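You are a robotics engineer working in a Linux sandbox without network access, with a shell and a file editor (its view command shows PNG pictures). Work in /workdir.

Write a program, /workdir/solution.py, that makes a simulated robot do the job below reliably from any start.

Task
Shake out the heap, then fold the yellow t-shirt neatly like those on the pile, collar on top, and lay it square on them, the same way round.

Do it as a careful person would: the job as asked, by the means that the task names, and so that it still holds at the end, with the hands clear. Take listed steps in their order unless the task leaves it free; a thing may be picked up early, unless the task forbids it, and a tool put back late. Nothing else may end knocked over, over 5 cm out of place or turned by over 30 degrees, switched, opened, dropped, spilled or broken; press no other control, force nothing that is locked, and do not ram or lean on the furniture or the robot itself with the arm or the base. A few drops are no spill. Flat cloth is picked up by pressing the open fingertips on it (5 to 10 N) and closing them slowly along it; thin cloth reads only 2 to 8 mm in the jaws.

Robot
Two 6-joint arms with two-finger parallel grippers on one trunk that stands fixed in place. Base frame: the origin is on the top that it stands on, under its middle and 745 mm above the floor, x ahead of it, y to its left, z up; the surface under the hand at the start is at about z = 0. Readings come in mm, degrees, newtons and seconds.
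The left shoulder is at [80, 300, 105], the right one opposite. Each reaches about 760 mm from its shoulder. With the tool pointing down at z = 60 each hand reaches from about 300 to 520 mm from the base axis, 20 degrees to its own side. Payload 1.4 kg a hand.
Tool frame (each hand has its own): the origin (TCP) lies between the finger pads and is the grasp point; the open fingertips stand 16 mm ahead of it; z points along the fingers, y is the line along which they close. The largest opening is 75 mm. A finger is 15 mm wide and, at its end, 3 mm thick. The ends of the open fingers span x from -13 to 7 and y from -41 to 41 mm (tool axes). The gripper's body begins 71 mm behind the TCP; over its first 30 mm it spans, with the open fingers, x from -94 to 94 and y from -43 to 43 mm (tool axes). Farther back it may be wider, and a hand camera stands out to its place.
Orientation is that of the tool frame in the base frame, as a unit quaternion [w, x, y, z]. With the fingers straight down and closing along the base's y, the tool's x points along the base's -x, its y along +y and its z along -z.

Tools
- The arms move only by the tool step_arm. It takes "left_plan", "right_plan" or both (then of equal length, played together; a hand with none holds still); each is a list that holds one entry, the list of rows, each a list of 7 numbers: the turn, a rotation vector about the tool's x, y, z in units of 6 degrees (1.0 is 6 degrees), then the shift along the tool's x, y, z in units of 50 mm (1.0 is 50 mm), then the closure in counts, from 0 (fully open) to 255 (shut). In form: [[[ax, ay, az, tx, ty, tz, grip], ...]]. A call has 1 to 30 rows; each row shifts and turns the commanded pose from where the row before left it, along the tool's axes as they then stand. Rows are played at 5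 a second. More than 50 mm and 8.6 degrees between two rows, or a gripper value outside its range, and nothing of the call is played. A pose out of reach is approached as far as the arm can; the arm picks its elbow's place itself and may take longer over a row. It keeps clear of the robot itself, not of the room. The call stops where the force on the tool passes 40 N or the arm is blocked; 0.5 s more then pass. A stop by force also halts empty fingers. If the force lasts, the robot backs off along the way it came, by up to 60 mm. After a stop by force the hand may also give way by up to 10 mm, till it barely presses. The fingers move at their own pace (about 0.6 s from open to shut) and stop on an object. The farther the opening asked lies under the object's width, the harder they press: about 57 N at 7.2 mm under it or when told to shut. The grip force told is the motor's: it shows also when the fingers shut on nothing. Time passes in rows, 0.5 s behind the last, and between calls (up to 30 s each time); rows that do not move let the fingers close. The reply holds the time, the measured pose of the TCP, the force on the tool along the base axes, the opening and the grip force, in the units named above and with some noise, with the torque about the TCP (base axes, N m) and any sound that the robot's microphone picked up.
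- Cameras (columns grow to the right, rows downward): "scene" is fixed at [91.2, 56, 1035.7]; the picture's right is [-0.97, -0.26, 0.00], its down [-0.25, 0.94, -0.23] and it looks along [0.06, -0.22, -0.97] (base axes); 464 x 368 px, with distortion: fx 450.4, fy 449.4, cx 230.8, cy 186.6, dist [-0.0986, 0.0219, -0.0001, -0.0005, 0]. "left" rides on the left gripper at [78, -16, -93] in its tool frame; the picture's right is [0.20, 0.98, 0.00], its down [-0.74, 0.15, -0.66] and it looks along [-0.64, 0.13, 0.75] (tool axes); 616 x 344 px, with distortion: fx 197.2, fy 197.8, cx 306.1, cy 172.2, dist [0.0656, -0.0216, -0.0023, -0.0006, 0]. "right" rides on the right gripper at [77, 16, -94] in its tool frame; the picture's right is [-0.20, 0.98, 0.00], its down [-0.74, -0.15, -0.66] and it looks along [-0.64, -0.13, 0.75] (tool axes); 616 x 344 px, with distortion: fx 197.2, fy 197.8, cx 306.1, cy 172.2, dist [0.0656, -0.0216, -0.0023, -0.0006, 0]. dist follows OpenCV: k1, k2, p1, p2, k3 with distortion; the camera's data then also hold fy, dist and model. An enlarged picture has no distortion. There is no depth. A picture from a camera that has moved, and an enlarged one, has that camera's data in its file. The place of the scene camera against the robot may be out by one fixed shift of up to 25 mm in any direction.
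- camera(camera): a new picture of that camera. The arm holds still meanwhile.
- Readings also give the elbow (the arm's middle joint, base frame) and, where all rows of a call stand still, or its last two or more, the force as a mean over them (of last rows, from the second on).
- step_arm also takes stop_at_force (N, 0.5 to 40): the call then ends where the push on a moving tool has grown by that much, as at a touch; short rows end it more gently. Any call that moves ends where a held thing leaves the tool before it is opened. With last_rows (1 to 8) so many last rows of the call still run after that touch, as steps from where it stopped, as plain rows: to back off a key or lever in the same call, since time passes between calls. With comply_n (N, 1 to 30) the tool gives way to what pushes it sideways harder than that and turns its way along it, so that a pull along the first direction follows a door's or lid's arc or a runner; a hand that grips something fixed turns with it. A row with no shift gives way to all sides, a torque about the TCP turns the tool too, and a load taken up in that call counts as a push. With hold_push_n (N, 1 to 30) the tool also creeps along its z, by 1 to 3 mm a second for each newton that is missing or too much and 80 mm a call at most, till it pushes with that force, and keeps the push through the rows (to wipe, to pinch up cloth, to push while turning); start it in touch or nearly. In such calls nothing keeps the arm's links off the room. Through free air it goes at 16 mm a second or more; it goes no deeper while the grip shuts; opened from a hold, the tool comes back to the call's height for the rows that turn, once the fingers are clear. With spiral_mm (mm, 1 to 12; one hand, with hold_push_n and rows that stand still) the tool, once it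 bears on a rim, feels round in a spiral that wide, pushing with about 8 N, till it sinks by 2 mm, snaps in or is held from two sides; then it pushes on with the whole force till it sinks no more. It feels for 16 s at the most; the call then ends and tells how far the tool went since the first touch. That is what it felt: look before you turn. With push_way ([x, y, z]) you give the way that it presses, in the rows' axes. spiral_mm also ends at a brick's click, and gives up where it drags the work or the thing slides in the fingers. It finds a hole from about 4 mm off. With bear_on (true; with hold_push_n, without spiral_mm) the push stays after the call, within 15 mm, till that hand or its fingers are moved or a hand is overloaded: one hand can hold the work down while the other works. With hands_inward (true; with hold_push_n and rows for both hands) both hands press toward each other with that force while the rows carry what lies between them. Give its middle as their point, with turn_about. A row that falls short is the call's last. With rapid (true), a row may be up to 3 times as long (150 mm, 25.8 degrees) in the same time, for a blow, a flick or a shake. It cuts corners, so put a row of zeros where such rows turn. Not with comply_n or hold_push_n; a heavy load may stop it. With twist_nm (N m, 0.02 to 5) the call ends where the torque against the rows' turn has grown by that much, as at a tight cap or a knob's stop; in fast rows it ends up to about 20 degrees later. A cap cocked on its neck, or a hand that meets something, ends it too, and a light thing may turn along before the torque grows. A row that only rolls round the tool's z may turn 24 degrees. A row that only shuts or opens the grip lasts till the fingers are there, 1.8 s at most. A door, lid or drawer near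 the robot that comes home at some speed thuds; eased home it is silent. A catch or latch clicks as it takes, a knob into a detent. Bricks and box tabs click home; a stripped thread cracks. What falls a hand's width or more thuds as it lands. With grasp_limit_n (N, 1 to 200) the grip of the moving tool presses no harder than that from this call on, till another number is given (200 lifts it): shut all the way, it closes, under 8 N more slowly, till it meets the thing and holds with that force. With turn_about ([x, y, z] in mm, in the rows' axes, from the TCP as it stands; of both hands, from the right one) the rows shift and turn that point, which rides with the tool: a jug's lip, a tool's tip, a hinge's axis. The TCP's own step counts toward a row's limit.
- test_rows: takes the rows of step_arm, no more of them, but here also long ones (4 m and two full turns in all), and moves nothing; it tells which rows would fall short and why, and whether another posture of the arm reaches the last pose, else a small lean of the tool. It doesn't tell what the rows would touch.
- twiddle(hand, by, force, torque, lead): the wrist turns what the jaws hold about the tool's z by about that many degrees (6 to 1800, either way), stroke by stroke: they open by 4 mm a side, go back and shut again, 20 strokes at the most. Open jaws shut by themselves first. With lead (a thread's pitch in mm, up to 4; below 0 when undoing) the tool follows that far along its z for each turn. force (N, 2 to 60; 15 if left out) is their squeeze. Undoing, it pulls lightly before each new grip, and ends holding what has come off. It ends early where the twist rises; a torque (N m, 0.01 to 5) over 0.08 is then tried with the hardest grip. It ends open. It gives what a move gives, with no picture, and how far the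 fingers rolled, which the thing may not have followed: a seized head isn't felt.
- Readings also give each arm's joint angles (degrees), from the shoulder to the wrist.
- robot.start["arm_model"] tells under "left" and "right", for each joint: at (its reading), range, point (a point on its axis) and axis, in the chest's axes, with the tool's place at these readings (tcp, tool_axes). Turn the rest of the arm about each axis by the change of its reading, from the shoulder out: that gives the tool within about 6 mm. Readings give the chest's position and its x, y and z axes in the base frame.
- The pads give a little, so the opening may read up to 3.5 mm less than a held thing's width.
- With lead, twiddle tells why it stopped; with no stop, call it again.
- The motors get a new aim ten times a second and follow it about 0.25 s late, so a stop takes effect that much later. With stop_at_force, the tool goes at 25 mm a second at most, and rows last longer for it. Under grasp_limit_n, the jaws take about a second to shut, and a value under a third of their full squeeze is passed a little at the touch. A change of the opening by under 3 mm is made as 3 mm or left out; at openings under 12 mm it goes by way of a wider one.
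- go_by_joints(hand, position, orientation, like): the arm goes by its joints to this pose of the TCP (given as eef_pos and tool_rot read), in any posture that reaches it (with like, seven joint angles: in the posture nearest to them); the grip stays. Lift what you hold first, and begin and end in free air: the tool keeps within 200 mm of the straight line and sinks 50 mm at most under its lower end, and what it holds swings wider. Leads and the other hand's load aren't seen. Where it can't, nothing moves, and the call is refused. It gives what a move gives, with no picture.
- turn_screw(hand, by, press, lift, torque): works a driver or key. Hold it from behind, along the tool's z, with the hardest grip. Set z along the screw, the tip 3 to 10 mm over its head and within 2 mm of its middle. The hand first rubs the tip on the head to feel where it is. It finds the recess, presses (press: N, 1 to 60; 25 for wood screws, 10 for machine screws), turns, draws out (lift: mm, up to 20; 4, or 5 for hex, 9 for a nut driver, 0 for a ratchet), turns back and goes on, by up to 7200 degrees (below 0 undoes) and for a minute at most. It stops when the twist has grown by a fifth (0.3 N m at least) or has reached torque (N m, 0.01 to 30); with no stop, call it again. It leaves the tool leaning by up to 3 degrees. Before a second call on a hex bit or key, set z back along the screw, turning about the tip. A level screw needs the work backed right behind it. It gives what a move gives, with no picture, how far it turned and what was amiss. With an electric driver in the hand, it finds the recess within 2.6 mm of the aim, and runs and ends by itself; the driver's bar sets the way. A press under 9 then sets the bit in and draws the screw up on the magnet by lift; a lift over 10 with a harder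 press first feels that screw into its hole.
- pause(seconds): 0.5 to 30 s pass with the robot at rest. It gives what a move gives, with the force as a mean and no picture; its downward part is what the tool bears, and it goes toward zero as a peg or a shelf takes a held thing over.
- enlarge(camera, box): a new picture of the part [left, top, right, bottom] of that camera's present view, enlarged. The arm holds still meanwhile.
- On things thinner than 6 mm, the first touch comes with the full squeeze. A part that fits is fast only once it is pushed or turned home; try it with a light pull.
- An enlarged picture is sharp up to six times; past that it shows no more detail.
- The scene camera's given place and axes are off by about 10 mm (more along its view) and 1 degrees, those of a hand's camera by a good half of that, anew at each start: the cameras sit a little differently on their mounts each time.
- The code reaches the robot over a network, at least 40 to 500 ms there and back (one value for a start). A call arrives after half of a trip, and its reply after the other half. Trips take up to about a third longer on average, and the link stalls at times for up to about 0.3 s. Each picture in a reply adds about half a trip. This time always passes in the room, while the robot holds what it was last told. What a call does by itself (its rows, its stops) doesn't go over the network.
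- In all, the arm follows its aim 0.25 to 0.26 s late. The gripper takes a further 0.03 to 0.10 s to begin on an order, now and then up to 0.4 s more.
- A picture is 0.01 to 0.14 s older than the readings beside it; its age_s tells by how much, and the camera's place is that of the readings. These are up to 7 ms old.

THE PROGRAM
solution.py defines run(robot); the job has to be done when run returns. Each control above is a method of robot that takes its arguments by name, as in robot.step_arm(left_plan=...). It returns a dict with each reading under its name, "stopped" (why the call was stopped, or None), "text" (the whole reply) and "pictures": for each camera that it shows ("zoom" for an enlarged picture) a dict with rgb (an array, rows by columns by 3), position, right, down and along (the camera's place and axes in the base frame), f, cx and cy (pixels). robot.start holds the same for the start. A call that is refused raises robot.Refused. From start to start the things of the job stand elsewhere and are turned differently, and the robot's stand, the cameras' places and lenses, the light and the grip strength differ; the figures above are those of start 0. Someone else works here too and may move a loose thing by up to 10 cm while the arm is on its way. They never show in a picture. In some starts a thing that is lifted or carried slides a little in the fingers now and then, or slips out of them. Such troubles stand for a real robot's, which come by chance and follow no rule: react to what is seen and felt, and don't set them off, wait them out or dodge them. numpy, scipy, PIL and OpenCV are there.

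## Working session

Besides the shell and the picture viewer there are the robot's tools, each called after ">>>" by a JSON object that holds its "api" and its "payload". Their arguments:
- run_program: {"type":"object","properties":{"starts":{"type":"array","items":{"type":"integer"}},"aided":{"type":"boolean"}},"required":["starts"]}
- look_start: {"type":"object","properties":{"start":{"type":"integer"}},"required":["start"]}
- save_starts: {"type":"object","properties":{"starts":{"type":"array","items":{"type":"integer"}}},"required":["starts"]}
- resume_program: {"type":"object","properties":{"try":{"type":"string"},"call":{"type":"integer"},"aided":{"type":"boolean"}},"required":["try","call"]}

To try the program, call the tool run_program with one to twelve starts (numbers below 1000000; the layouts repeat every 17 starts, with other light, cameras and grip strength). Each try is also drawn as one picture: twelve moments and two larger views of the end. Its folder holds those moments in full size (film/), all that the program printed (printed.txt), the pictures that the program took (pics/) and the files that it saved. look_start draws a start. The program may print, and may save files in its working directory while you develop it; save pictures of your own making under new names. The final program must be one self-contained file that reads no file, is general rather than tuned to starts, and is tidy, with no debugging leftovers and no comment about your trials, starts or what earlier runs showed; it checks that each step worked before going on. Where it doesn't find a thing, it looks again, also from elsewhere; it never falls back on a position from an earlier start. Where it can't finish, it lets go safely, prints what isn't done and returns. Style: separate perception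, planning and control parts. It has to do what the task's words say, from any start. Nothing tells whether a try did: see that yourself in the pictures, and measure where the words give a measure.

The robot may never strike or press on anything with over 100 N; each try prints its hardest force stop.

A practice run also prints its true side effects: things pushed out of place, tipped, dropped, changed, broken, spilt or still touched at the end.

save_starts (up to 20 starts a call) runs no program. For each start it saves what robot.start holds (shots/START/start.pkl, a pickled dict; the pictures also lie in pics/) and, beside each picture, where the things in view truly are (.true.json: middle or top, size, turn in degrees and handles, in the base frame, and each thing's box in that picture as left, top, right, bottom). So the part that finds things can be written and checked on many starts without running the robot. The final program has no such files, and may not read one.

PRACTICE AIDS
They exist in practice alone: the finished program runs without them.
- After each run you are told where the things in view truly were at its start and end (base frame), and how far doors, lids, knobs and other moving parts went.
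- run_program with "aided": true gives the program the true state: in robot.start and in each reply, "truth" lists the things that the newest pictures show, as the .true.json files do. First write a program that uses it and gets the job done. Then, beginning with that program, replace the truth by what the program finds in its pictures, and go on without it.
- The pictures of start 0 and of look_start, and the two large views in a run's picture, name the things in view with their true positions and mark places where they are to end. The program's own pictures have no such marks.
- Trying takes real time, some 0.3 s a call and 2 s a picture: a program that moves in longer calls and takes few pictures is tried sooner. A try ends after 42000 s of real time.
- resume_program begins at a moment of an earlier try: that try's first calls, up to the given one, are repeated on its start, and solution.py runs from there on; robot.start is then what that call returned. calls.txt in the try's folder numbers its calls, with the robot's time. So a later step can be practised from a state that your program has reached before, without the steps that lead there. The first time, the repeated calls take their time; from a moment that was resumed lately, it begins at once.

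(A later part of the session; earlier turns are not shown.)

```bash
cd /workdir; cat src/i_plans.py
```

```text
from c_reach import *
from g_shirt import *
# =============================================================================
# Planning: grips, and the courses along which the cloth is carried
# =============================================================================
# A move is (grip, course); a course lists the fingertips' x, y and z and how far the cloth has been turned.

CORNER_INSET, OVERHANG, STROKE_ROOM, RELEASE_LEAN, TAUT = 15.0, 15.0, 25.0, 45.0, 13.0
# Ways to hold the folded shirt, best first: the hands' span, and how far the hand may turn on the side that was folded first
# and on the other. A hand that pinches aslant shifts the two halves against each other.
HOLDS = ((135, 9, 9), (144, 9, 9), (144, 27, 0), (144, 18, 9), (144, 27, 9), (135, 27, 18), (135, 45, 45), (150, 45, 45), (120, 45, 45))
# Row by row as the fingers shut, the shares that are left of a grip's opening, sweep and roll.
CLOSING = np.array([(1, 1, 1), (0.85, 0.6, 0.4), (0.62, 0.35, 0.2), (0.4, 0.15, 0.05), (0.18, 0.03, 0), (0, 0.01, 0), (0, 0, 0)])
ARC = np.array([(0.08, 0.3), (0.3, 0.62), (0.5, 0.7), (0.7, 0.6), (0.92, 0.22), (1.0, 0.0)])


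class Bite(NamedTuple):
    """How far in an edge is gripped, how far the hand dips for it, and the least that its layers read in the jaws."""
    depth: float
    dip: float
    gap: float


HEM, FLANK, PACKET = Bite(26, 1.5, 1.7), Bite(22, 2.0, 1.3), Bite(37, 8.5, 4.5)
DOUBLE_HEM, DOUBLE_FLANK = Bite(34, 6.0, 2.9), Bite(30, 4.5, 2.9)


class Grip:
    """A pinch whose fingertips come down on both sides of `point` and meet there."""
    sweep, dip, roll, skid, gap = 0.0, 0.0, 0.0, 0.0, EMPTY_GAP

    def __init__(self, point, outward, opening=42.0, slack=(-45, 45), z=0.0):
        self.point, self.outward, self.opening, self.slack, self.z = np.asarray(point, float), unit(outward), opening, slack, z

    def spins(self, hand):
        heading = bearing(self.point - foot(hand))
        return [heading + wrap(bearing(self.outward) + quarter - heading) for quarter in (90, -90)]

    def sense(self, spin):
        return np.sign(direction(spin + 90) @ self.outward)

    def choices(self, cell, hand, spin):
        sense = self.sense(spin)
        return cell.choices(hand, at_height(self.point, self.z), spin, self.slack, [-sense * (self.dip + self.roll)],
                            stroke=(sense * self.sweep, sense * self.roll))

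    def widening(self, closed):
        """How much farther the fingers must open to pass the edge when the pinch ends in this pose."""
        return obliquity(closed[3] - bearing(self.outward) - 90) if self.sweep else 1.0

    def width(self, closed):
        return min(self.opening * self.widening(closed), OPEN)

    def closing(self, closed, more_dip=0.0):
        """The poses from where the open fingers come down to where they are shut."""
        sense, sweep = self.sense(closed[3]), self.sweep * self.widening(closed)
        cants = (self.dip + more_dip + self.roll * (1 - CLOSING[:, 2:])) / self.widening(closed)
        poses = stroked(np.tile(closed, (len(CLOSING), 1)), sense * sweep * CLOSING[:, 1:2], sense * (self.dip + self.roll - cants))
        poses[:, :2] -= self.skid * (closed[4:] @ direction(closed[3])) * direction(closed[3])
        return poses + sweep * np.radians(cants[0]) * CLOSING[:, :1] * UP


class Scoop(Grip):
    """A grip that takes all layers at an edge: one finger holds them down, the other sweeps in along the table.

    The hand dips towards the sweeping finger, and rolls farther that way as friction bends the wrist back.
    """
    roll, run_up = 6.0, 11.0

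    def __init__(self, edge, outward, bite, slack=(-36, 36)):
        super().__init__(edge - bite.depth * unit(outward), outward, bite.depth + self.run_up, slack)
        self.sweep, self.dip, self.gap = self.opening / 2, bite.dip, bite.gap


class SlantScoop(Scoop):
    """A scoop that meets its edge aslant, and so must allow for the mm that the fingertips skid for each degree of tilt."""
    run_up, skid = 17.0, 0.25


def by_hand(grips):
    return dict(zip(SIDE, sorted(grips, key=lambda grip: -grip.point[1])))


def tip_grips(cloth, skirt, askew):
    """Pairs of grips at the tips of the outline, the likeliest to be the cuffs first.

    On a heap those are the outermost sharp tips, other than the collar, which juts out most boldly. A shirt that was held
    `askew`, by a cuff and the opposite corner of the hem, lies with its other cuff farthest ahead.
    """
    tips = cloth.tips(45)
    if len(tips) < 2:
        raise Setback("the shirt shows no tips to hold it by")
    sharp = np.array([point for point, _, _ in tips[:max(sum(share < 0.345 for _, _, share in tips), 2)]])
    doubt = 40 * (np.linalg.norm(sharp - (cloth.tips(70) or tips)[0][0], axis=1) < 70)
    wanted = sharp[[(sharp[:, 1] - doubt).argmax(), (sharp[:, 1] + doubt).argmin()]]
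    if skirt:
        wanted = skirt.place(CUFF * [[1, 1], [1, -1]])
    elif askew:
        far = max((point for point, _, _ in tips), key=lambda point: point[0])
        wanted = [far, max(wanted, key=lambda point: np.linalg.norm(point - far))]
    pairs = [pair for pair in itertools.combinations(tips, 2) if np.linalg.norm(pair[0][0] - pair[1][0]) > 120]
    pairs.sort(key=lambda pair: cdist(wanted, [pair[0][0], pair[1][0]]).min(1).sum())
    return [by_hand(Grip(point - 11 * outward, outward) for point, outward, _ in pair) for pair in pairs[:5]]


def corner_grip(cloth, frame, side, slack):
    """A grip at a corner of the hem; `slack` is how far the hand may turn towards and away from the flank."""
    corner, down, aside = frame.place([0, side * HALF_WIDTH]), frame.way([-1, 0]), frame.way([0, side])
    near = [tip for tip, _, _ in cloth.tips(25) if np.linalg.norm(tip - corner) < 28]
    corner = near[0] if near else cloth.edge(corner, unit(down + aside))
    flank = cloth.edge(corner - 22 * down, aside, 3.0)
    return Scoop(cloth.edge(flank - 12 * aside, down, 3.0), down, HEM, side * np.array(slack))


def hem_grips(cloth, frame, slack):
    return dict(zip(SIDE, (corner_grip(cloth, frame, side, slack) for side in ((1, -1) if abs(frame.heading) < 120 else (-1, 1)))))


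def flank_grips(cloth, frame, side):
    """Grips at both ends of a flank: at the hem and under the sleeve."""
    outward = frame.way([0, side])
    edge = cloth.edge(frame.place([225, side * HALF_WIDTH]), outward, 4.0, 30.0)
    return corner_grip(cloth, frame, side, (45, -45)), Scoop(edge, outward, HEM, (-45, 45))


def fold_line_grips(cloth, frame, side, inset):
    """Grips at the hem and at the shoulder, on the line along which that side is folded."""
    up = frame.way([1, 0])
    hem = cloth.edge(frame.place([0, side * HEM_FOLD]), -up, 3.0)
    shoulder = cloth.edge(frame.place([407, side * (SIDE_FOLD - 4)]), up, 3.0)
    return Scoop(hem, -up, HEM._replace(depth=21)), Grip(shoulder - inset * up, frame.way([-0.35, side]))


def fold_edge_grips(cloth, frame, side, slack):
    """Grips at both ends of a side's fold; the hands may turn by `slack`."""
    outward, hem = frame.way([0, side]), frame.local(cloth.edge(frame.place([0, side * (HEM_FOLD - 20)]), frame.way([-1, 0])))[0]
    edges = [cloth.edge(frame.place([u, side * fold_line(u)]), outward, 5.0, 30.0) for u in (hem + 13, 380)]
    return by_hand(Scoop(edge, outward, DOUBLE_FLANK, (-slack, slack)) for edge in edges)


def crosswise(frame):
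    return abs(frame.heading) > 45


def fold_over(grip, target, z):
    """The move that carries a grip over the line halfway to its target."""
    share, rise = ARC.T[:, :, None]
    way = target - grip.point
    return grip, np.hstack([grip.point + share * way, rise * np.linalg.norm(way) / 2 + grip.z + share * (z - grip.z), 0 * share])


def side_fold(cloth, frame, side):
    """The moves that fold in what lies beyond one side's fold line, at the sleeve and nearest to the hem."""
    (u, v), outward, moves = (frame.local(cloth.outline) * [1, side]).T, frame.way([0, side]), []
    beyond = v - fold_line(u)
    for upper in (True, False):
        zone = u > CROSS_FOLD + 15 if upper else u < CROSS_FOLD - 45
        overhang = beyond[zone].max(initial=0)
        if overhang > OVERHANG + 5 * (not upper):
            tip = u[zone & (beyond > overhang - min(40, 0.4 * overhang))]
            at = min((tip.min() + tip.max()) / 2, np.inf if upper else tip.min() + 22)
            edge = cloth.edge(frame.place([at, side * (fold_line(at) + overhang)]), outward)
            grip = Scoop(edge, outward, FLANK._replace(depth=np.clip(0.35 * overhang, FLANK.depth, 27)))
            held = frame.local(grip.point)
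            wider, ahead = (-3, 0) if not upper else (-1, 15) if crosswise(frame) else (5, -13)
            line = min(fold_line(at) + wider, side * held[1] - 14)
            moves.append(fold_over(grip, frame.place([held[0] + ahead, 2 * side * line - held[1]]), 13.0))
    return moves


def flanks(cloth, frame, u):
    """The v of both edges of a shirt whose sides are folded in."""
    edges = frame.local([cloth.edge(frame.place([u, side * fold_line(u)]), frame.way([0, side])) for side in (1, -1)])
    return np.clip(abs(edges[:, 1]), fold_line(u) - 8, fold_line(u) + 14) * [1, -1]


def end_grip(frame, edge, bite, slack):
    """A grip on one side of the folded shirt's lower end; the hand may turn by `slack` to make room for the other."""
    return Scoop(edge, frame.way([-1, 0]), bite, np.sign(frame.local(edge)[1]) * np.array([27, -slack]))


def flank_grip(cloth, frame, side):
    """A grip near the hem that sweeps in aslant over the folded flank."""
    edge = cloth.edge(frame.place([22, side * HEM_FOLD]), frame.way([0, side]), 4.0, 30.0)
    return SlantScoop(edge, frame.way([-1, side]), DOUBLE_FLANK, side * np.array([9, -18]))


def cross_folds(cloth, frame, first):
    """Pairs of moves that lay the hem over to the shoulders and draw it taut, the best for the shirt's heading first.

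    They aim towards the side that was folded `first`, since the hem springs towards the other one, whose flap lies loose.
    """
    places = flanks(cloth, frame, 35.0) - [CORNER_INSET, -CORNER_INSET]
    at_hem = [end_grip(frame, cloth.edge(frame.place([0, v]), frame.way([-1, 0])), DOUBLE_HEM, 63) for v in places]
    options = [(at_hem, 425.0, 6.0), ([flank_grip(cloth, frame, side) for side in (1, -1)], 412.0, 13.0)]
    options[1] = options[1][:2] + (V.get('aside', 13.0),)  # DEV
    for grips, hem, aside in options[::-1 if crosswise(frame) else 1]:
        held = frame.local([grip.point for grip in grips])
        half = np.ptp(held[:, 1]) / 2 + 4
        yield [fold_over(grip, frame.place([hem - u, side * half + first * aside]), 17.0)
               for grip, u, side in zip(grips, held[:, 0], (1, -1))]


def stacking(cloth, frame, first, pile, hold):
    """The moves that lift the folded shirt by its fold and lay it on the pile, its other face up."""
    span, *slacks = hold
    middle, places = flanks(cloth, frame, CROSS_FOLD + 45).mean(), (first * span / 2, -first * span / 2)
    fold = frame.local([cloth.edge(frame.place([CROSS_FOLD, middle + v]), frame.way([-1, 0])) for v in places])[:, 0].mean()
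    held, turn = fold + PACKET.depth, wrap(pile.heading + 180 - frame.heading)
    drop, end = LENGTH - held, held + (CROSS_FOLD - fold) / 2 - 9
    lift = [(*frame.place([held + ahead, middle]), z, 0) for ahead, z in ((8, 35), (55, 125), (80, PILE_TOP + drop + 12))]
    lay = [(*pile.place([end + ahead, 0]), PILE_TOP + z, turn)
           for ahead, z in ((drop + 30, drop + 12), (drop + 26, drop - 38), (0.63 * drop, 0.52 * drop), (50, 50), (0, 18))]
    course = np.vstack([lift, np.linspace(lift[-1], lay[0], 5)[1:-1], lay])
    spreads = np.r_[1.0, np.full(len(course) - 1, 1 + TAUT / span)]
    aside = np.pad(spreads * direction(frame.heading + course[:, 3] + 90), ((0, 2), (0, 0))).T
    return [(end_grip(frame, frame.place([fold, middle + v]), PACKET, slack), course + v * aside) for v, slack in zip(places, slacks)]


def sequence(*stages):
    return {hand: [stage[hand] for stage in stages] for hand in stages[0]}


def pinches(cell, now, grips):
    """For each way round of the hands, the poses in which they can make their grips, as (cost, poses), cheapest first."""
    ways = [[(hand, grip.choices(cell, hand, spin)) for spin in grip.spins(hand)] for hand, grip in grips.items()]
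    return [cell.matches(dict(choices), now) for choices in itertools.product(*ways)]


def approach(cell, now, poses, height=135.0):
    """Legs that bring the hands to a little above these poses."""
    for rise in (60, 40):
        up = cell.rows({**now, **poses}, {hand: [p + rise * UP] for hand, p in poses.items()}, (), 80, 20)
        legs = up and cell.route(now, {hand: up[hand][-1] for hand in poses}, height)
        if legs:
            return legs
    raise NoWay(f"no clear path for the {' and '.join(poses)} hand")


def along_course(hand, closed, end, course):
    """Poses along a course, changing evenly from the one at the pinch to the one at its end."""
    travel = np.cumsum(np.linalg.norm(np.diff(np.vstack([closed[:3], course[:, :3]]), axis=0), axis=1))
    total, poses = course[-1, 3], []
    for (*point, turn), share in zip(course[:-1], travel / travel[-1]):
        heading = bearing(point[:2] - foot(hand))
        spin = (1 - share) * (closed[3] + turn) + share * (end[3] + turn - total)
        lean = (1 - share) * turned(closed[4:], turn) + share * turned(end[4:], turn - total)
        poses.append([*point, np.clip(spin, heading - 104, heading + 104), *lean])
    return np.vstack([on_tips(poses), end])


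def leaving(held, way, opening, climb):
    """The poses of a hand that has opened towards one side, has stroked on that way, climbing, and has risen."""
    closing = tool_axes(held)[:, 1]
    ahead = np.r_[np.sign(closing[:2] @ way) * closing[:2], np.zeros(4)]
    return held + opening * (np.c_[[0.5, 0.96, 1.08]] * ahead + abs(closing[2]) / 2 * UP) + np.c_[[1 + climb / 2, 1.5 + climb, 46]] * UP


def corrected(path, grip, course, held):
    """A path that ends where the cloth belongs which is really held, rather than the grip's point."""
    miss, way = np.clip(held - grip.point, -11, 11), unit(course[0, :2] - grip.point)
    shift = np.linspace(miss, turned(miss - 2 * (miss @ way) * way, course[-1, 3]), len(path))
    return path + np.pad(shift, ((0, 0), (0, 4)))


def landings(cell, hand, grip, closed, course):
    """The choices of poses in which to let go at the end of a course: the mirror image of the pinch is best."""
    *tip, turn = course[-1]
    back = unit(grip.point - course[0, :2])
    sense, skew = grip.sense(closed[3]), round(2 * wrap(closed[3] - bearing(back) - 90, 180))
    lean = closed[4:] + (RELEASE_LEAN - closed[4:] @ back) * back
    return cell.choices(hand, np.array(tip), closed[3] + turn - skew, (min(skew, 0) - 27, max(skew, 0) + 27),
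                        sense * np.array([48, 34, 18, 0, -18, -36]), turned(lean, turn), (-sense * STROKE_ROOM, 0.0))


def carries(cell, now, moves, pace):
< truncated lines 277-350 >
...side, self.top
        shakes = [self.aloft(far + 10, z) for z in (high - 85, high + 5) * lay.shakes]
        for shaking, (more, inward) in itertools.product((shakes, []) if shakes else ([],), LAY_SHIFTS):
            x, stages = lay.x + more, []
            for ahead, z in ((620, np.clip(lay.length + 35, 400, high)), (620, lay.length + 14), (620 - lay.sweep, lay.length - 18),
                             (min(x + 200, 770 - lay.sweep - 0.85 * lay.length), 158), (x + 55, 42), (x, 4)):
                y = lay.y - inward + (ahead - x) * np.tan(np.radians(lay.slant))
                y = max(y, side * self.aside()) if z > 295 else y
                stages.append(self.pair([ahead, side * y], z, side * lay.slant))
            paths = self.cell.rows(now, sequence(*shaking, *stages), (), [120] * len(shaking) + [25, 40, 35] + [lay.pace] * 3, 24)
            if paths:
                return paths
        raise Setback("no way to lay the shirt down")


def draping(cell, now, hands):
    """Paths that lower hanging cloth over the middle of the table; a single hand draws it out towards its own side."""
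    ways = [[(x, None, z), (380, None, 60)] for x, z in ((480, 255), (410, 145))] + [[(430, None, 120)]]
    if len(hands) == 1:
        ways = [[(400, 60, top), (360, -110, top), (340, 120, 130), (340, 250, 6)] for top in (300, 220, 150)] + ways
    for way in ways:
        keys = {hand: [holding(hand, np.array([x, now[hand][1] if y is None else y * SIDE[hand]]), z, now[hand][3],
                               SIDE[hand] != cell.open_side) for x, y, z in way] for hand in hands}
        paths = cell.rows(now, keys, (), 60, 20)
        if paths:
            return paths
    raise NoWay("no way to lay the shirt down")


def lifts(cell, now, grips, widest):
    """Ways to hold the cloth up by two grips, best first, as (grips, poses at the pinch, paths, hang)."""
    between = grips["left"].point - grips["right"].point
    middle, turn = grips["left"].point - between / 2, wrap(90 - bearing(between))
    options = []
    for found in pinches(cell, now, grips):
        ranked = []
        for cost, closed in found:
            spins = {hand: np.clip(closed[hand][3] + turn, -35 * side - 85, -35 * side + 85) for hand, side in SIDE.items()}
            ranked.append((cost + sum(((spins[hand] - closed[hand][3] - turn) / 60)**2 for hand in SIDE), closed, spins))
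        options += sorted(ranked, key=lambda option: option[0])[:25:8]
    for _, closed, spins in sorted(options, key=lambda option: option[0])[:8]:
        raised = {hand: p + 55 * UP for hand, p in closed.items()}
        for top, (x, z) in itertools.product(HANG_TOPS, ((480, 255), (410, 145))):
            hang = Hang(cell, max(np.linalg.norm(between) + (-15 if widest else 10), 180), spins, top)
            places = np.linspace([*middle, 55, -turn], [x, middle[1] / 2, z, -turn / 3], 2 + int(abs(turn) / 40))[1:]
            stages = [hang.pair(place[:2], *place[2:]) for place in places]
            paths = cell.rows(closed, sequence(raised, *stages, hang.aloft(535, 330), hang.aloft(*top, widest)), (), 85, 22)
            if paths:
                yield grips, closed, paths, hang


# =============================================================================
# Planning: poses for looking and for being seen
# =============================================================================

PILE_RADIUS = 150.0


def park_pose(hand):
    return pose([450.0, 310.0 * SIDE[hand]], 120.0, 0.0, 68.0)


def showing_pose(cell, hand, tip, lean_bearing, camera, other):
    """A pose that shows the fingertips to the camera past the gripper's body, or None."""
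    heading = bearing(tip[:2] - foot(hand))
    grid = np.array([(heading + spin, heading + way, size) for spin in range(-90, 91, 30) for way in range(-160, 161, 20)
                     for size in range(30, 81, 8)])
    poses = on_tips(np.c_[np.tile(tip, (len(grid), 1)), grid[:, 0], (grid[:, 2] * direction(grid[:, 1])).T])
    sight = np.einsum("nij,i->nj", tool_axes(poses), unit(camera - tip))
    clear = np.degrees(np.arccos(-sight[:, 2])) > np.where(sight[:, 0] < -0.2, 62, 50)
    lowest = (cell.obstacle(hand, poses)[0][:, 3:8, 2] - BALL_RADII[3:8]).min(1)
    fine = clear & (lowest > tip[2] + 25) & (cell.strain(hand, poses, other) < 0.5)
    fine &= cell.strain(hand, poses - 65 * UP, other) < 0.5
    cost = grid[:, 2] / 20 + abs(grid[:, 1] - heading - lean_bearing) / 50 + abs(grid[:, 0] - heading) / 120
    return poses[fine][cost[fine].argmin()] if fine.any() else None


def camera_angles(cell, hand, poses, points):
    """For each pose, the lines from the hand's camera to the points, and how far down and aside they lie in its view."""
    sights = points - cell.obstacle(hand, poses)[0][:, None, CAMERA_BALL]
    x, y, z = np.moveaxis(sights @ tool_axes(poses), -1, 0)
    return sights, np.degrees(np.arctan2(0.2 * SIDE[hand] * y - x, z)), np.degrees(np.arctan2(abs(y), np.hypot(x, z)))


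def viewing_poses(cell, hand, point, radius, other):
    """Poses in which the hand's camera has a circle in view beyond the fingertips, the steepest view first."""
    heading = bearing(point - foot(hand))
    grid = np.reshape(np.meshgrid(range(-150, 101, 50), range(-150, 151, 50), (170, 230, 290, 350), range(-90, 91, 45),
                                  range(0, 61, 15), range(-30, 31, 15)), (6, -1)).T
    poses = np.c_[point + turned(grid[:, :2], heading), grid[:, 2], heading + grid[:, 3], turned(grid[:, 4:], heading)]
    poses = poses[cell.strain(hand, poses, other) < 0.2]
    sights, down, aside = camera_angles(cell, hand, poses, at_height(point + radius * direction(np.arange(0, 360, 45)).T, PILE_TOP))
    beyond = np.maximum.reduce([2 * (2 - down), down - 42, aside - 44, 0 * down]).max(1)
    middle = sights.mean(1)
    return poses[np.argsort(np.hypot(*middle[:, :2].T) / -middle[:, 2] + beyond / 8)][:30:3]


def survey_poses(cell, hand, now, points, outward, count):
    """A tour of poses, as unlike as can be, from which the hand's camera looks down on a corner of the shirt's edge."""
    poses = np.random.default_rng(0).uniform([130, -220, 80, -105, -45, -45], [570, 360, 190, 105, 45, 45], (8000, 6))
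    poses[:, 1] *= SIDE[hand]
    poses[:, 3] += np.degrees(np.arctan2(*(poses[:, :2] - foot(hand)).T[::-1]))
    poses = poses[cell.strain(hand, poses, cell.obstacle(OTHER[hand], now[OTHER[hand]])) == 0]
    sights, down, aside = camera_angles(cell, hand, poses, points)
    shown = (down > 2) & (down < np.where(aside > 28, 75, 35)) & (aside < 52)
    shown &= np.linalg.norm(sights, axis=-1) < -2.2 * sights[..., 2]
    worth = np.linalg.eigvalsh(np.einsum("np,pi,pj->nij", shown, outward[:, :2], outward[:, :2])) @ [1.0, 0.1]
    poses = poses[np.argsort(-worth)[:np.clip((worth > 12).sum(), 60, 300)]]
    angles = joint_angles(hand, poses[:, :3], tool_axes(poses))[0]
    apart, chosen, tour = cdist(angles, angles), [0], [0]
    while len(chosen) < count:
        chosen.append(apart[chosen].min(0).argmax())
    while len(tour) < count:
        tour.append(min(set(chosen) - set(tour), key=apart[tour[-1]].item))
    return poses[tour]


# =============================================================================
# Planning: sliding the pile
# =============================================================================

BOARD, GYRATION = np.array([270.0, 220.0]), 115.0
STAND_OFF, PUSH_CANTS, PUSH_LENGTH, PUSH_LAG = 35.0, (24.0, 17.0, 10.0), 190.0, 8.0


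def pile_places(cloth, frame, pile):
    """Places beside the folded shirt to which the pile could be slid, best first; it is turned to spare the hands some turning."""
    side = np.sign(pile.place(FOLDED_MIDDLE)[1] - cloth.centre[1])
    square = pile.heading - wrap(pile.heading, 180)
    heading = pile.heading + np.clip(square + np.clip(wrap(frame.heading + 180 - square) / 4 - 4, -20, 20) - pile.heading, -24, 24)
    corners = FOLDED_MIDDLE + BOARD / 2 * [[1, 1], [1, -1], [-1, 1], [-1, -1]]
    for turn, ahead, room in itertools.product((0, 15, -15), (0, 30, -30), (15, 50)):
        x = 390 + 25 * direction(heading)[0] + ahead
        breadth = abs(Frame([x, 0], heading + turn, FOLDED_MIDDLE).place(corners)[:, 1]).max()
        yield Frame([x, side * ((cloth.outline[:, 1] * side).max() + breadth + room)], heading + turn, FOLDED_MIDDLE)


def clearing(cloth, pile, side):
    """Moves to choose from that draw a shirt off the pile, which stands on that side; none if it lies clear of the board."""
    points = np.argwhere(cloth.inside[::15, ::15] > 14) * 15 + MAP_ORIGIN
    beyond = (abs(pile.local(points) - FOLDED_MIDDLE) - BOARD / 2).max(1)
    if not (beyond < 10).any():
        return []
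    on_top = sorted(points[beyond < -45], key=lambda point: -side * point[1])[:24:6]
    beside = points[beyond > 45][np.argsort(beyond[beyond > 45])][:24:6]
    grips = [Grip(point, (0, side), slack=(-90, 90), z=z) for part, z in ((on_top, PILE_TOP + 6), (beside, 0.0)) for point in part]
    y = np.clip(pile.place(FOLDED_MIDDLE)[1] - side * 400, -220, 220)
    return [[fold_over(grip, np.array([340, y]), 40.0)] for grip in grips]


def slide_corner(start, goal):
    """Where the pile's middle turns on its way round the front of the arm's foot."""
    ends = [frame.place(FOLDED_MIDDLE) for frame in (start, goal)]
    outer = max(ends, key=lambda point: abs(point[1]))
    return np.array([np.clip(290.0, outer[0], max(ends[0][0], ends[1][0])), outer[1]])


def gliding(cell, hand, tips, spins, cants):
    """Poses that take the fingertips through these points, one pose a row, in the easiest of several ways.

    Each way has its own list of spins, one for each point, and its own cant.
    """
    options = []
    for way, cant in zip(spins, cants):
        found = [cell.choices(hand, tip, spin, cants=[cant]) for tip, spin in zip(tips, way)]
        if all(len(poses) for poses, _ in found):
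            options.append((sum(costs[0] for _, costs in found), np.array([poses[0, 0] for poses, _ in found])))
    if not options:
        raise NoWay("no way to slide the pile")
    keys = min(options, key=lambda option: option[0])[1]
    rows = np.r_[0, np.cumsum(spacing({hand: keys}, 15.0, 5.0) + 1e-6)]
    ticks = np.r_[0.0, 0.08, 0.16, 0.28, 0.5, np.linspace(min(1, rows[-1]), rows[-1], 1 + int(rows[-1]))]
    return resample(keys, np.interp(ticks, rows, range(len(keys))))


def dragging(cell, hand, start, goal):
    """Poses that press on the pile's middle and take it from one frame to another."""
    first, corner, last = start.place(FOLDED_MIDDLE), slide_corner(start, goal), goal.place(FOLDED_MIDDLE)
    travel = np.r_[0, np.cumsum(np.linalg.norm(np.diff([first, corner, last], axis=0), axis=1) + 1e-6)]
    shares = np.linspace(0, 1, 2 + int(travel[-1] / 45))
    points = resample(np.array([first, corner, last]), np.interp(shares * travel[-1], travel, range(3)))
    spins = bearing(points.mean(0) - foot(hand)) + np.c_[-60:61:30] + (shares - 0.5) * wrap(goal.heading - start.heading)
    return gliding(cell, hand, at_height(points, PILE_TOP), spins, np.zeros(5))


def heading_after(heading, lever, shift):
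    """The board's heading once a fingertip at that lever from its middle has pushed it by `shift`."""
    for _ in range(12):
        heading += np.degrees(turned(lever, heading + 90) @ shift / 12 / (GYRATION**2 + lever @ lever))
    return heading


def passes_foot(start, goal):
    """Whether the board keeps off the plate of the arm's foot on the straight way between two frames."""
    first, last = start.place(FOLDED_MIDDLE), goal.place(FOLDED_MIDDLE)
    corners = [(96.0, y * np.sign(last[1])) for y in (200, 300, 400)]
    frames = [Frame(first + share * (last - first), start.heading + share * wrap(goal.heading - start.heading))
              for share in np.linspace(0, 0.9, 19)]
    room = [(abs(frame.local(corners)) - BOARD / 2).max(1).min() for frame in frames]
    return min(room) > min(22, room[0] - 2)


def waypoint(pile, home):
    """The frame to which the pile is pushed next: its home, or a place ahead of that on the way round the arm's foot.

    On that way the board is turned so that the edge which is pushed faces where it goes. The aim is a little short of
    home, since the hands cannot push the board back from far ahead.
    """
    here, there = pile.place(FOLDED_MIDDLE), home.place(FOLDED_MIDDLE)
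    if abs(here[1]) > abs(there[1]) - 40 or passes_foot(pile, home):
        return Frame(there - [8, 0], home.heading, FOLDED_MIDDLE)
    places = there + np.c_[30:260:10] * [1, 0]
    goals = [Frame(place, home.heading + np.clip(wrap(bearing(place - here) - 90 - home.heading, 180), -17, 17), FOLDED_MIDDLE)
             for place in places]
    return next((goal for goal in goals if passes_foot(pile, goal)), goals[-1])


def push_strokes(pile, target):
    """Pushes on the board's edge towards a frame, best first, as the fingertips' points and headings, and the frame reached."""
    way = pile.local(target.place(FOLDED_MIDDLE)) - FOLDED_MIDDLE
    nearest = 90 * round(bearing(way) / 90)
    for side, slant in itertools.product((nearest, nearest + 90 * np.sign(bearing(way) - nearest)), (25, 10)):
        inward, course = direction(side), direction(np.clip(bearing(way), side - slant, side + slant))
        length = way @ course / max(np.ceil(way @ course / PUSH_LENGTH), 1)
        if unit(way) @ course < 0.65:
            continue
        middle, turn = pile.place(FOLDED_MIDDLE + length * course), np.clip(wrap(target.heading - pile.heading), -length / 9, length / 9)
        goal, edge = Frame(middle, pile.heading + turn, FOLDED_MIDDLE), abs(BOARD @ direction(side + 90)) / 2 - 32
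        contacts = FOLDED_MIDDLE - inward * BOARD / 2 + np.c_[-edge:edge:5] * direction(side + 90)
        ends = [heading_after(pile.heading, contact - FOLDED_MIDDLE, goal.place(contact) - pile.place(contact)) for contact in contacts]
        errors = abs(np.array(ends) - goal.heading)
        for k in np.argsort(errors)[:(errors < errors.min() + 14).sum():3]:
            end = Frame(middle, ends[k], FOLDED_MIDDLE)
            stroke = np.linspace(pile.place(contacts[k]), end.place(contacts[k] + PUSH_LAG * inward), 4)
            yield (np.vstack([pile.place(contacts[k] - STAND_OFF * inward), stroke]),
                   side + np.r_[pile.heading, np.linspace(pile.heading, end.heading, 4)], end)


def pushing(cell, hands, strokes):
    """The first push that a hand can make with its fingertips ahead of its body, as (hand, poses, direction, frame reached)."""
    for (points, headings, end), cant, hand in itertools.product(strokes, PUSH_CANTS, hands):
        arm = bearing(points.mean(0) - foot(hand))
        spins = [headings - headings[2] + arm + wrap(headings[2] + quarter - arm) for quarter in (-90, 90)]
        with contextlib.suppress(NoWay):
            return hand, gliding(cell, hand, at_height(points, 0.0), spins, (cant, -cant)), direction(headings[-1]), end
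    raise NoWay("no way to push the pile")
```

```bash
cd /workdir; sed -n 275,352p src/i_plans.py; cat tmp/s7.py; cat tmp/s8.py
```

```text
def carries(cell, now, moves, pace):
    """Ways to make one move, or two at once, best first, as (grips, poses at the pinch, paths, courses) by hand."""
    options = []
    for hands in itertools.permutations(SIDE, len(moves)):
        grips, courses = (dict(zip(hands, part)) for part in zip(*moves))
        for found in pinches(cell, now, grips):
            for cost, closed in found[:21:20]:
                choices = {hand: landings(cell, hand, grips[hand], closed[hand], courses[hand]) for hand in hands}
                options += [(cost + more, grips, courses, closed, end) for more, end in cell.matches(choices, now)[:1]]
    for cost, grips, courses, closed, end in sorted(options, key=lambda option: option[0])[:4]:
        keys = {hand: along_course(hand, closed[hand], end[hand], courses[hand]) for hand in grips}
        paths = cell.rows({**now, **closed}, keys, [-1], pace, 15)
        cell.last_cost = cost  # DEV
        if paths:
            yield grips, closed, paths, courses


# =============================================================================
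# Planning: holding the shirt up and laying it out
# =============================================================================

HANG_TOPS = ((565.0, 455.0), (600.0, 428.0))
LAY_SHIFTS = ((0, 0), (15, 0), (15, 15), (30, 15), (50, 25), (80, 35))


class Lay(NamedTuple):
    """How cloth that hangs `length` from the hands is laid out; y and slant count towards the pile's side."""
    length: float
    x: float
    y: float
    stroke: float
    slant: float = 0.0
    shakes: int = 0
    sweep: float = 50.0
    pace: float = 55.0
    widest: float = 0.0


BY_CUFFS = Lay(280, 220, 20, stroke=120, shakes=2, pace=70, widest=490)
BY_HEM = Lay(400, 175, 0, stroke=170, slant=5.0)
BY_FLANK = Lay(330, 200, 10, stroke=170)
BY_FOLD_LINE = Lay(222, 243, 8, stroke=150, sweep=180)
BY_FOLD = Lay(200, 248, 10, stroke=170, sweep=190)


def holding(hand, xy, z, spin, under_shelf):
    """A pose for holding cloth: the higher and farther out it is, the more the tool leans."""
    heading, radius = bearing(xy - foot(hand)), np.linalg.norm(xy - foot(hand))
    lean = np.interp(z, [0, 140, 330, 460], [np.interp(radius, [160, 280, 520, 650], [-12, 16, 16, 45]), 45, 85, 100])
    if under_shelf:
        heading = np.interp(z, [200, 400], [heading, SIDE[hand] * np.interp(xy[1] * SIDE[hand], [-50, 120], [-15, 20])])
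    roll = np.interp(z, [100, 350], [100, 70 if under_shelf else 103])
    return on_tips([*xy, z, heading + np.clip(spin - heading, -roll, roll), *(lean * direction(heading))])


class Hang:
    """Both hands holding the cloth, their fingertips `span` apart; `top` is the x and z to which they raise it."""

    def __init__(self, cell, span, spins, top):
        self.cell, self.span, self.spins, self.top = cell, span, spins, top

    def pair(self, middle, z, turn=0.0):
        return {hand: holding(hand, middle + side * self.span / 2 * direction(90 + turn), z, self.spins[hand] + turn,
                              side != self.cell.open_side) for hand, side in SIDE.items()}

    def aside(self, widest=0.0):
        """The y of the hands' middle that keeps them from under the shelf."""
        return self.cell.open_side * max(widest / 2 - 118, self.span / 2 - 110)

    def aloft(self, x, z, widest=0.0):
        return self.pair([x, self.aside(widest)], z)

    def laying(self, now, lay):
        """Paths that shake the cloth, lower its edge to the table, and lay it out by drawing the hands back."""
        side, (far, high) = self.cell.open_side, self.top
        shakes = [self.aloft(far + 10, z) for z in (high - 85, high + 5) * lay.shakes]
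        for shaking, (more, inward) in itertools.product((shakes, []) if shakes else ([],), LAY_SHIFTS):
from s5 import *
import re
for run,ss in (('037',(156,157,159,160,162,167,169,153,154,158,165)),('029',(139,143,145,146,150,136,137))):
  for s in ss:
    d=f'/workdir/runs/{run}_start{s}'; L=open(d+'/log.txt').read().split('\n'); num=lambda l:(np.array(l[l.index('[')+1:l.index(']')].split(),float),float(l.split(']')[1].split()[0]))
    F=Frame(*num([l for l in L if l.startswith('# located half')][0])); home=Frame(*num([l for l in L if l.startswith('# pile [')][0]),FOLDED_MIDDLE)
    c=Cloth([load(d+'/'+[m for m in stream(d+'/maps.pkl') if m[0][8:-4]=='half'][0][0])]); C.open_side=side_of(s); C.offsets=[k for k in stream(d+'/keep.pkl') if k[1]=='state'][1][2]
    t=time.time(); P=C.pile=next(pile_places(c,F,home))
    for hold in HOLDS:
        w=next(carries(C,now,stacking(c,F,-1,P,hold),45),None)
        if w: break
    print(s,F.place(FOLDED_MIDDLE).round(),round(F.heading),P.place(FOLDED_MIDDLE).round(),round(P.heading),hold,w and '%.1f'%C.last_cost+show(F,P,w),round(time.time()-t),flush=True)
from s5 import *
run,s,hold='037',int(sys.argv[1]),eval(sys.argv[2])
d=f'/workdir/runs/{run}_start{s}'; L=open(d+'/log.txt').read().split('\n'); num=lambda l:(np.array(l[l.index('[')+1:l.index(']')].split(),float),float(l.split(']')[1].split()[0]))
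F=Frame(*num([l for l in L if l.startswith('# located half')][0])); home=Frame(*num([l for l in L if l.startswith('# pile [')][0]),FOLDED_MIDDLE)
c=Cloth([load(d+'/'+[m for m in stream(d+'/maps.pkl') if m[0][8:-4]=='half'][0][0])]); C.open_side=side_of(s); C.offsets=[k for k in stream(d+'/keep.pkl') if k[1]=='state'][1][2]
P=C.pile=next(pile_places(c,F,home)); orig=C.rows; n=[0]
def rows(now,keys,firm,pace,tp):
    r=orig(now,keys,firm,pace,tp)
    if r is None and n[0]<2:
        n[0]+=1; p,marks,st=C.plan(now,keys,firm,16.); print('strain',round(st,2),marks); explain(C,now,p,2)
    return r
C.rows=rows; print(bool(next(carries(C,now,stacking(c,F,-1,P,hold),45),None)))
```

```bash
cd /workdir; cat src/j_job.py
```

```text
from h_moves import *
# =============================================================================
# The job
# =============================================================================

PACKET_TOP = PILE_TOP + 28.0
SURVEY_FIT, FLAT_FIT, FOLDED_FIT = 0.8, 0.62, 0.45
EDGE_TOLERANCE, SIZE_TOLERANCE, ATTEMPTS = 33.0, 38.0, 2


class Job:
    def __init__(self, robot):
        self.station = Station(robot)
        self.handler = Handler(self.station)
        self.arms, self.cell = self.station.arms, self.station.cell
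        self.cloth = self.shape = self.frame = self.fit = None
        self.pile_hand = self.home = self.pile = None
        self.top, self.surveys, self.first_side = (pink, PILE_TOP), [9, 7], 0.0

    def prepare(self):
        self.pile_hand, glimpsed = self.station.spot_pile()
        self.cell.open_side = SIDE[self.pile_hand]
        area, centre = patch_in(self.station.view_from_above(self.pile_hand, glimpsed), *self.top)
        place = centre if area else glimpsed
        self.station.robot.note('pile at', glimpsed, area, centre)  # DEV
        self.station.calibrate(place)
        self.pile = self.find_pile(place)

    def locate(self, shape, guess, shift=80, turn=25):
        """Looks at the shirt, which should have this shape, and tells how well it has."""
        self.cloth, self.shape = self.station.look(15.0 if shape is FOLDED else 4.0), shape
        self.frame, self.fit = match(self.cloth, shape, guess, shift, turn)
        self.station.robot.show(None, self.cloth.rgb, [], [self.cloth.outline, self.frame.place(shape)])  # DEV
        self.station.robot.note('located', self.station.robot.name, self.frame.origin, round(self.frame.heading, 1), round(self.fit, 2), self.cloth.area)  # DEV
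        return self.fit

    def stage(self, number, name):  # DEV
        self.station.robot.stage, self.station.robot.name, self.station.robot.probing = number, name, bool(number)  # DEV
# DEV
    @staticmethod
    def check(fine, trouble):
        if not fine:
            raise Untidy(trouble)

    def insist(self, step, *arguments):
        """Takes a step; where the fingers miss the cloth, looks again and repeats it."""
        for _ in range(3):
            try:
                return step(*arguments)
            except Missed as trouble:
                self.station.robot.note('Missed', trouble)  # DEV
                if self.frame:
                    self.locate(self.shape, self.frame, 110, 15)
        return step(*arguments)

    def hang_by_tips(self, skirt, askew):
        self.cloth, self.frame = self.station.look(), None
        self.station.robot.show('heap', self.cloth.rgb, [grip.point for grip in tip_grips(self.cloth, skirt, askew)[0].values()])  # DEV
        self.handler.shake_out(tip_grips(self.cloth, skirt, askew), self.cloth, BY_CUFFS)
        return self.locate(pattern(end=295), Frame([480, 45 * self.cell.open_side], 180))

    def hang_by_hem(self):
        self.handler.shake_out([hem_grips(self.cloth, self.frame, slack) for slack in ((9, -27), (54, -63))], self.cloth, BY_HEM)
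        return self.locate(pattern(), Frame([155, 0], BY_HEM.slant * self.cell.open_side))

    def hang_by_flank(self):
        side, hands = self.cell.open_side, (self.pile_hand, OTHER[self.pile_hand])
        self.handler.shake_out([dict(zip(hands, flank_grips(self.cloth, self.frame, side)))], self.cloth, BY_FLANK)
        self.locate(SKIRT, Frame([340, 120 * side], -90 * side))

    def survey(self):
        if self.surveys and match(self.cloth, SKIRT, self.frame, 0, 0)[1] > SURVEY_FIT:
            self.station.survey(self.cloth, self.frame, self.surveys.pop(0))
            self.locate(self.shape, self.frame, 30, 5)

    def spread_out(self):
        """Shakes the shirt out by its tips until its hem shows, and then by the hem until all of it lies flat.

        The hands cannot turn the folded shirt right round, so the way that the pile faces decides which face has to be up now.
        """
        askew, face_up = False, abs(self.pile.heading) < 90
        flips = V.get('flips', 0)  # DEV
        for _ in range(10):
            if _ >= V.get('hangs', 10): break  # DEV
            skirt = self.frame and find_skirt(self.cloth, self.frame)
            try:
                if skirt:
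                    self.shape, self.frame = SKIRT, skirt
                    self.survey()
                    self.stage('1', 'hem')  # DEV
                    with contextlib.suppress(NoWay, Missed):
                        if self.insist(self.hang_by_hem) > FLAT_FIT and abs(self.frame.heading) < 12:
                            if flips: flips -= 1; self.stage('', 'flank'); self.insist(self.hang_by_flank); continue  # DEV
                            if (self.cloth.flower is not None) == face_up:
                                return self.survey()
                            self.stage('', 'flank')  # DEV
                            self.insist(self.hang_by_flank)
                        continue
                self.stage('', 'cuff')  # DEV
                self.insist(self.hang_by_tips, skirt, askew)
                askew = True
            except Slipped:
                self.station.robot.note('Slipped')  # DEV
                self.frame, askew = None, False
        raise Setback("the shirt does not come to lie flat")

    def hang_by_side(self, folded):
        """Lays the shirt out face down, hanging from the line of its first fold, or from that fold if it is there."""
        side, hands = self.cell.open_side, (self.pile_hand, OTHER[self.pile_hand])
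        if folded:
            self.handler.shake_out([fold_edge_grips(self.cloth, self.frame, -side, slack) for slack in (18, 36)], self.cloth, BY_FOLD)
        else:
            self.handler.shake_out([dict(zip(hands, fold_line_grips(self.cloth, self.frame, side, inset)))
                                    for inset in (15, 24, 35, 50)], self.cloth, BY_FOLD_LINE)
        return self.locate(without_corner(pattern([-side]), side), Frame([312, 212 * side], -90 * side))

    def turn_over(self):
        self.stage('2', 'sidehang')  # DEV
        for number in range(4):
            self.check(self.insist(self.hang_by_side, number > 0) > FOLDED_FIT, "the shirt did not land flat when it was turned over")
            self.stage(f'2{"abcd"[number]}', 'rehang')  # DEV
            if number < V.get('rehang', 0): continue  # DEV
            if lies_spread(self.cloth, self.frame, self.cell.open_side) and 288 < self.frame.origin[0] < 332:
                return

    def fold_side(self, side, shape):
        """Folds in what sticks out on one side, with both hands at once if they can, and looks for the shape that gives."""
        moves = side_fold(self.cloth, self.frame, side)
        if not moves:
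            return
        try:
            self.handler.carry([moves], self.cloth, 40.0, gently=True)
        except NoWay:
            self.station.robot.note('one by one')  # DEV
            for move in moves:
                self.handler.carry([[move]], self.cloth, 40.0, gently=True)
        self.locate(shape, self.frame, 20, 5)

    def fold_sides(self):
        """Folds both sides over the back; a shirt that lies face up is turned over with the first of them."""
        side = self.first_side = self.cell.open_side * (1 if self.cloth.flower is None else -1)
        if self.cloth.flower is None:
            self.stage('2', 'side')  # DEV
            self.insist(self.fold_side, side, without_fold(side))
        else:
            self.turn_over()
        self.stage('3', 'side')  # DEV
        self.insist(self.fold_side, -side, STRIP)
        self.stage('', 'tuck')  # DEV
        for loose in (side, -side):
            with contextlib.suppress(NoWay, Missed):
                self.insist(self.fold_side, loose, STRIP)
        self.check(self.fit > FOLDED_FIT, "the sides are not folded in straight")

    def fold_across(self):
        self.handler.carry(cross_folds(self.cloth, self.frame, self.first_side), self.cloth)
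        self.check(self.locate(FOLDED, self.frame, 40, 10) > FOLDED_FIT, "the hem did not come to lie on the shoulders")
        self.station.robot.note('packet', np.ptp(self.frame.local(self.cloth.outline), axis=0))  # DEV

    def see_top(self, place):
        colour, z = self.top
        return self.station.look_at_pile(self.pile_hand, place, colour, z - 6)

    def find_pile(self, place):
        """The frame of the pile that stands near a place."""
        for _ in range(3):
            top = self.see_top(place)
            if np.linalg.norm(top.centre - place) < 30:
                break
            place = top.centre
        pile, fit = folded_frame(top, self.pile)
        self.station.robot.show('pile', top.rgb, [top.flower], [top.outline, pile.place(PILED)])  # DEV
        self.station.robot.note('pile', pile.place(FOLDED_MIDDLE), round(pile.heading, 1), round(fit, 2), top.area, pile.local(top.flower), self.station.robot.things())  # DEV
        return pile

    def way_onto(self, pile):
        """Moves by which the hands can lay the shirt on a pile that stands there, or None."""
        self.cell.pile = pile
        options = (stacking(self.cloth, self.frame, self.first_side, pile, hold) for hold in HOLDS)
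        options = (stacking(self.cloth, self.frame, self.first_side, pile, hold) for hold in HOLDS if hold not in V.get('skip', ()))  # DEV
        return next((moves for moves in options if any(carries(self.cell, self.arms.now, moves, 45.0))), None)

    def off_home(self):
        """How far the pile stands from where it belongs."""
        return np.linalg.norm(self.pile.place(FOLDED_MIDDLE) - self.home.place(FOLDED_MIDDLE)) if self.home else 0.0

    def slide_pile(self, goal):
        self.cell.pile = None
        path, self.pile = dragging(self.cell, self.pile_hand, self.pile, goal), goal
        self.pile = self.find_pile(self.handler.drag(self.pile_hand, path))

    def fetch_pile(self):
        """Slides the pile to where both hands reach it."""
        self.pile = self.find_pile(self.pile.place(FOLDED_MIDDLE))
        self.home = self.home or self.pile
        for goal in itertools.islice(filter(self.way_onto, pile_places(self.cloth, self.frame, self.pile)), 3):
            self.station.robot.note('goal', goal.place(FOLDED_MIDDLE), goal.heading)  # DEV
            self.slide_pile(goal)
            if self.way_onto(self.pile):
                return
        raise NoWay("there is no place where both hands reach the pile")

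    def lay_on(self):
        self.check(self.fit > FOLDED_FIT, "the folded shirt has come apart")
        moves = self.way_onto(self.pile)
        if not moves:
            raise NoWay("the hands cannot take the shirt to the pile")
        self.handler.carry([moves], self.cloth)
        self.top = (yellow, PACKET_TOP)

    def inspect(self):
        """Whether the shirt lies face up and square on the pile."""
        top = self.see_top(self.pile.place(FOLDED_MIDDLE))
        self.station.robot.show('top', top.rgb, [], [top.outline, self.pile.place(PILED)])  # DEV
        self.station.robot.note('margins', margins(top, self.pile), top.flower is not None and self.pile.local(top.flower), self.station.robot.things())  # DEV
        self.station.robot.close_ups(self)  # DEV
        beyond = margins(top, self.pile)
        return top.flower is not None and abs(beyond).max() < EDGE_TOLERANCE and abs(beyond[:2] + beyond[2:]).max() < SIZE_TOLERANCE

    def return_pile(self):
        """Pushes the board back to its place stroke by stroke, and looks after each where the top shirt has got to."""
        self.cell.pile = None
        outline = self.pile.local(self.see_top(self.pile.place(FOLDED_MIDDLE)).outline[::8])
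        for _ in range(9):
            if self.off_home() < 22:
                break
            try:
                *push, guess = pushing(self.cell, (self.pile_hand, OTHER[self.pile_hand]),
                                       push_strokes(self.pile, waypoint(self.pile, self.home)))
            except NoWay:
                self.station.robot.trace()  # DEV
                break
            self.handler.push(*push)
            self.pile = guess
            top = self.see_top(guess.place(FOLDED_MIDDLE))
            seen, fit = match(top, outline, Frame(top.centre, guess.heading, outline.mean(0)), 20, 30)
            if fit > FLAT_FIT or np.linalg.norm(top.centre - guess.place(outline.mean(0))) > 90:
                self.pile = seen
            self.station.robot.show('back', top.rgb, [], [top.outline, self.pile.place(outline)])  # DEV
            self.station.robot.note('back', guess.place(FOLDED_MIDDLE), round(guess.heading), '->', self.pile.place(FOLDED_MIDDLE), round(self.pile.heading), round(fit, 2), self.station.robot.things())  # DEV
        self.station.robot.close_ups(self, 'home')  # DEV
        if self.off_home() > 40 or abs(wrap(self.pile.heading - self.home.heading)) > 25:
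            raise Setback("the pile is not quite back in its place")

    def attempt(self):
        self.spread_out()
        self.fold_sides()
        self.stage('4', 'half')  # DEV
        self.insist(self.fold_across)
        self.fetch_pile()
        self.stage('5', 'half')  # DEV
        self.insist(self.lay_on)
        self.check(self.inspect(), "the shirt does not lie square on the pile")

    def clear_pile(self):
        """Draws the yellow shirt off the pile."""
        self.cell.pile, self.top, place = self.pile, (yellow, PILE_TOP), self.pile.place(FOLDED_MIDDLE)
        for _ in range(6):
            cloth = self.see_top(place)
            self.station.robot.show('clear', cloth.rgb, [], [cloth.outline, self.pile.place(PILED)])  # DEV
            options = clearing(cloth, self.pile, self.cell.open_side)
            if not options:
                break
            with contextlib.suppress(Missed):
                self.handler.carry(options, cloth)
        self.top = (pink, PILE_TOP)
        self.pile = self.find_pile(place)

    def start_over(self):
        """Leaves the shirt on the table, and the pile out of the way."""
        self.handler.put_down()
        self.frame = None
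        self.stage('', 'over')  # DEV
        if self.off_home() > 40:
            self.clear_pile()
            self.slide_pile(self.home)
        self.cell.pile = None

    def do(self):
        self.prepare()
        for attempts_left in reversed(range(ATTEMPTS)):
            try:
                return self.attempt()
            except Setback as trouble:
                self.station.robot.note('Setback', trouble)  # DEV
                self.station.robot.trace()  # DEV
                if V.get('once'): raise  # DEV
                if not attempts_left:
                    raise
                print(f"Starting over: {trouble}.")
            self.start_over()

    def tidy_up(self):
        self.handler.put_down()
        if V.get('stay'): return  # DEV
        if self.off_home() > 22:
            self.return_pile()


def run(robot):
    job, troubles = Job(robot), []
    robot.job(job)  # DEV
    for part in (job.do, job.tidy_up, job.station.withdraw):
        try:
            part()
        except (Setback, robot.Refused) as trouble:
            robot.trace()  # DEV
            troubles.append(str(trouble))
    print(f"Not done: {'; '.join(troubles)}." if troubles else "The shirt lies folded on the pile.")
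```

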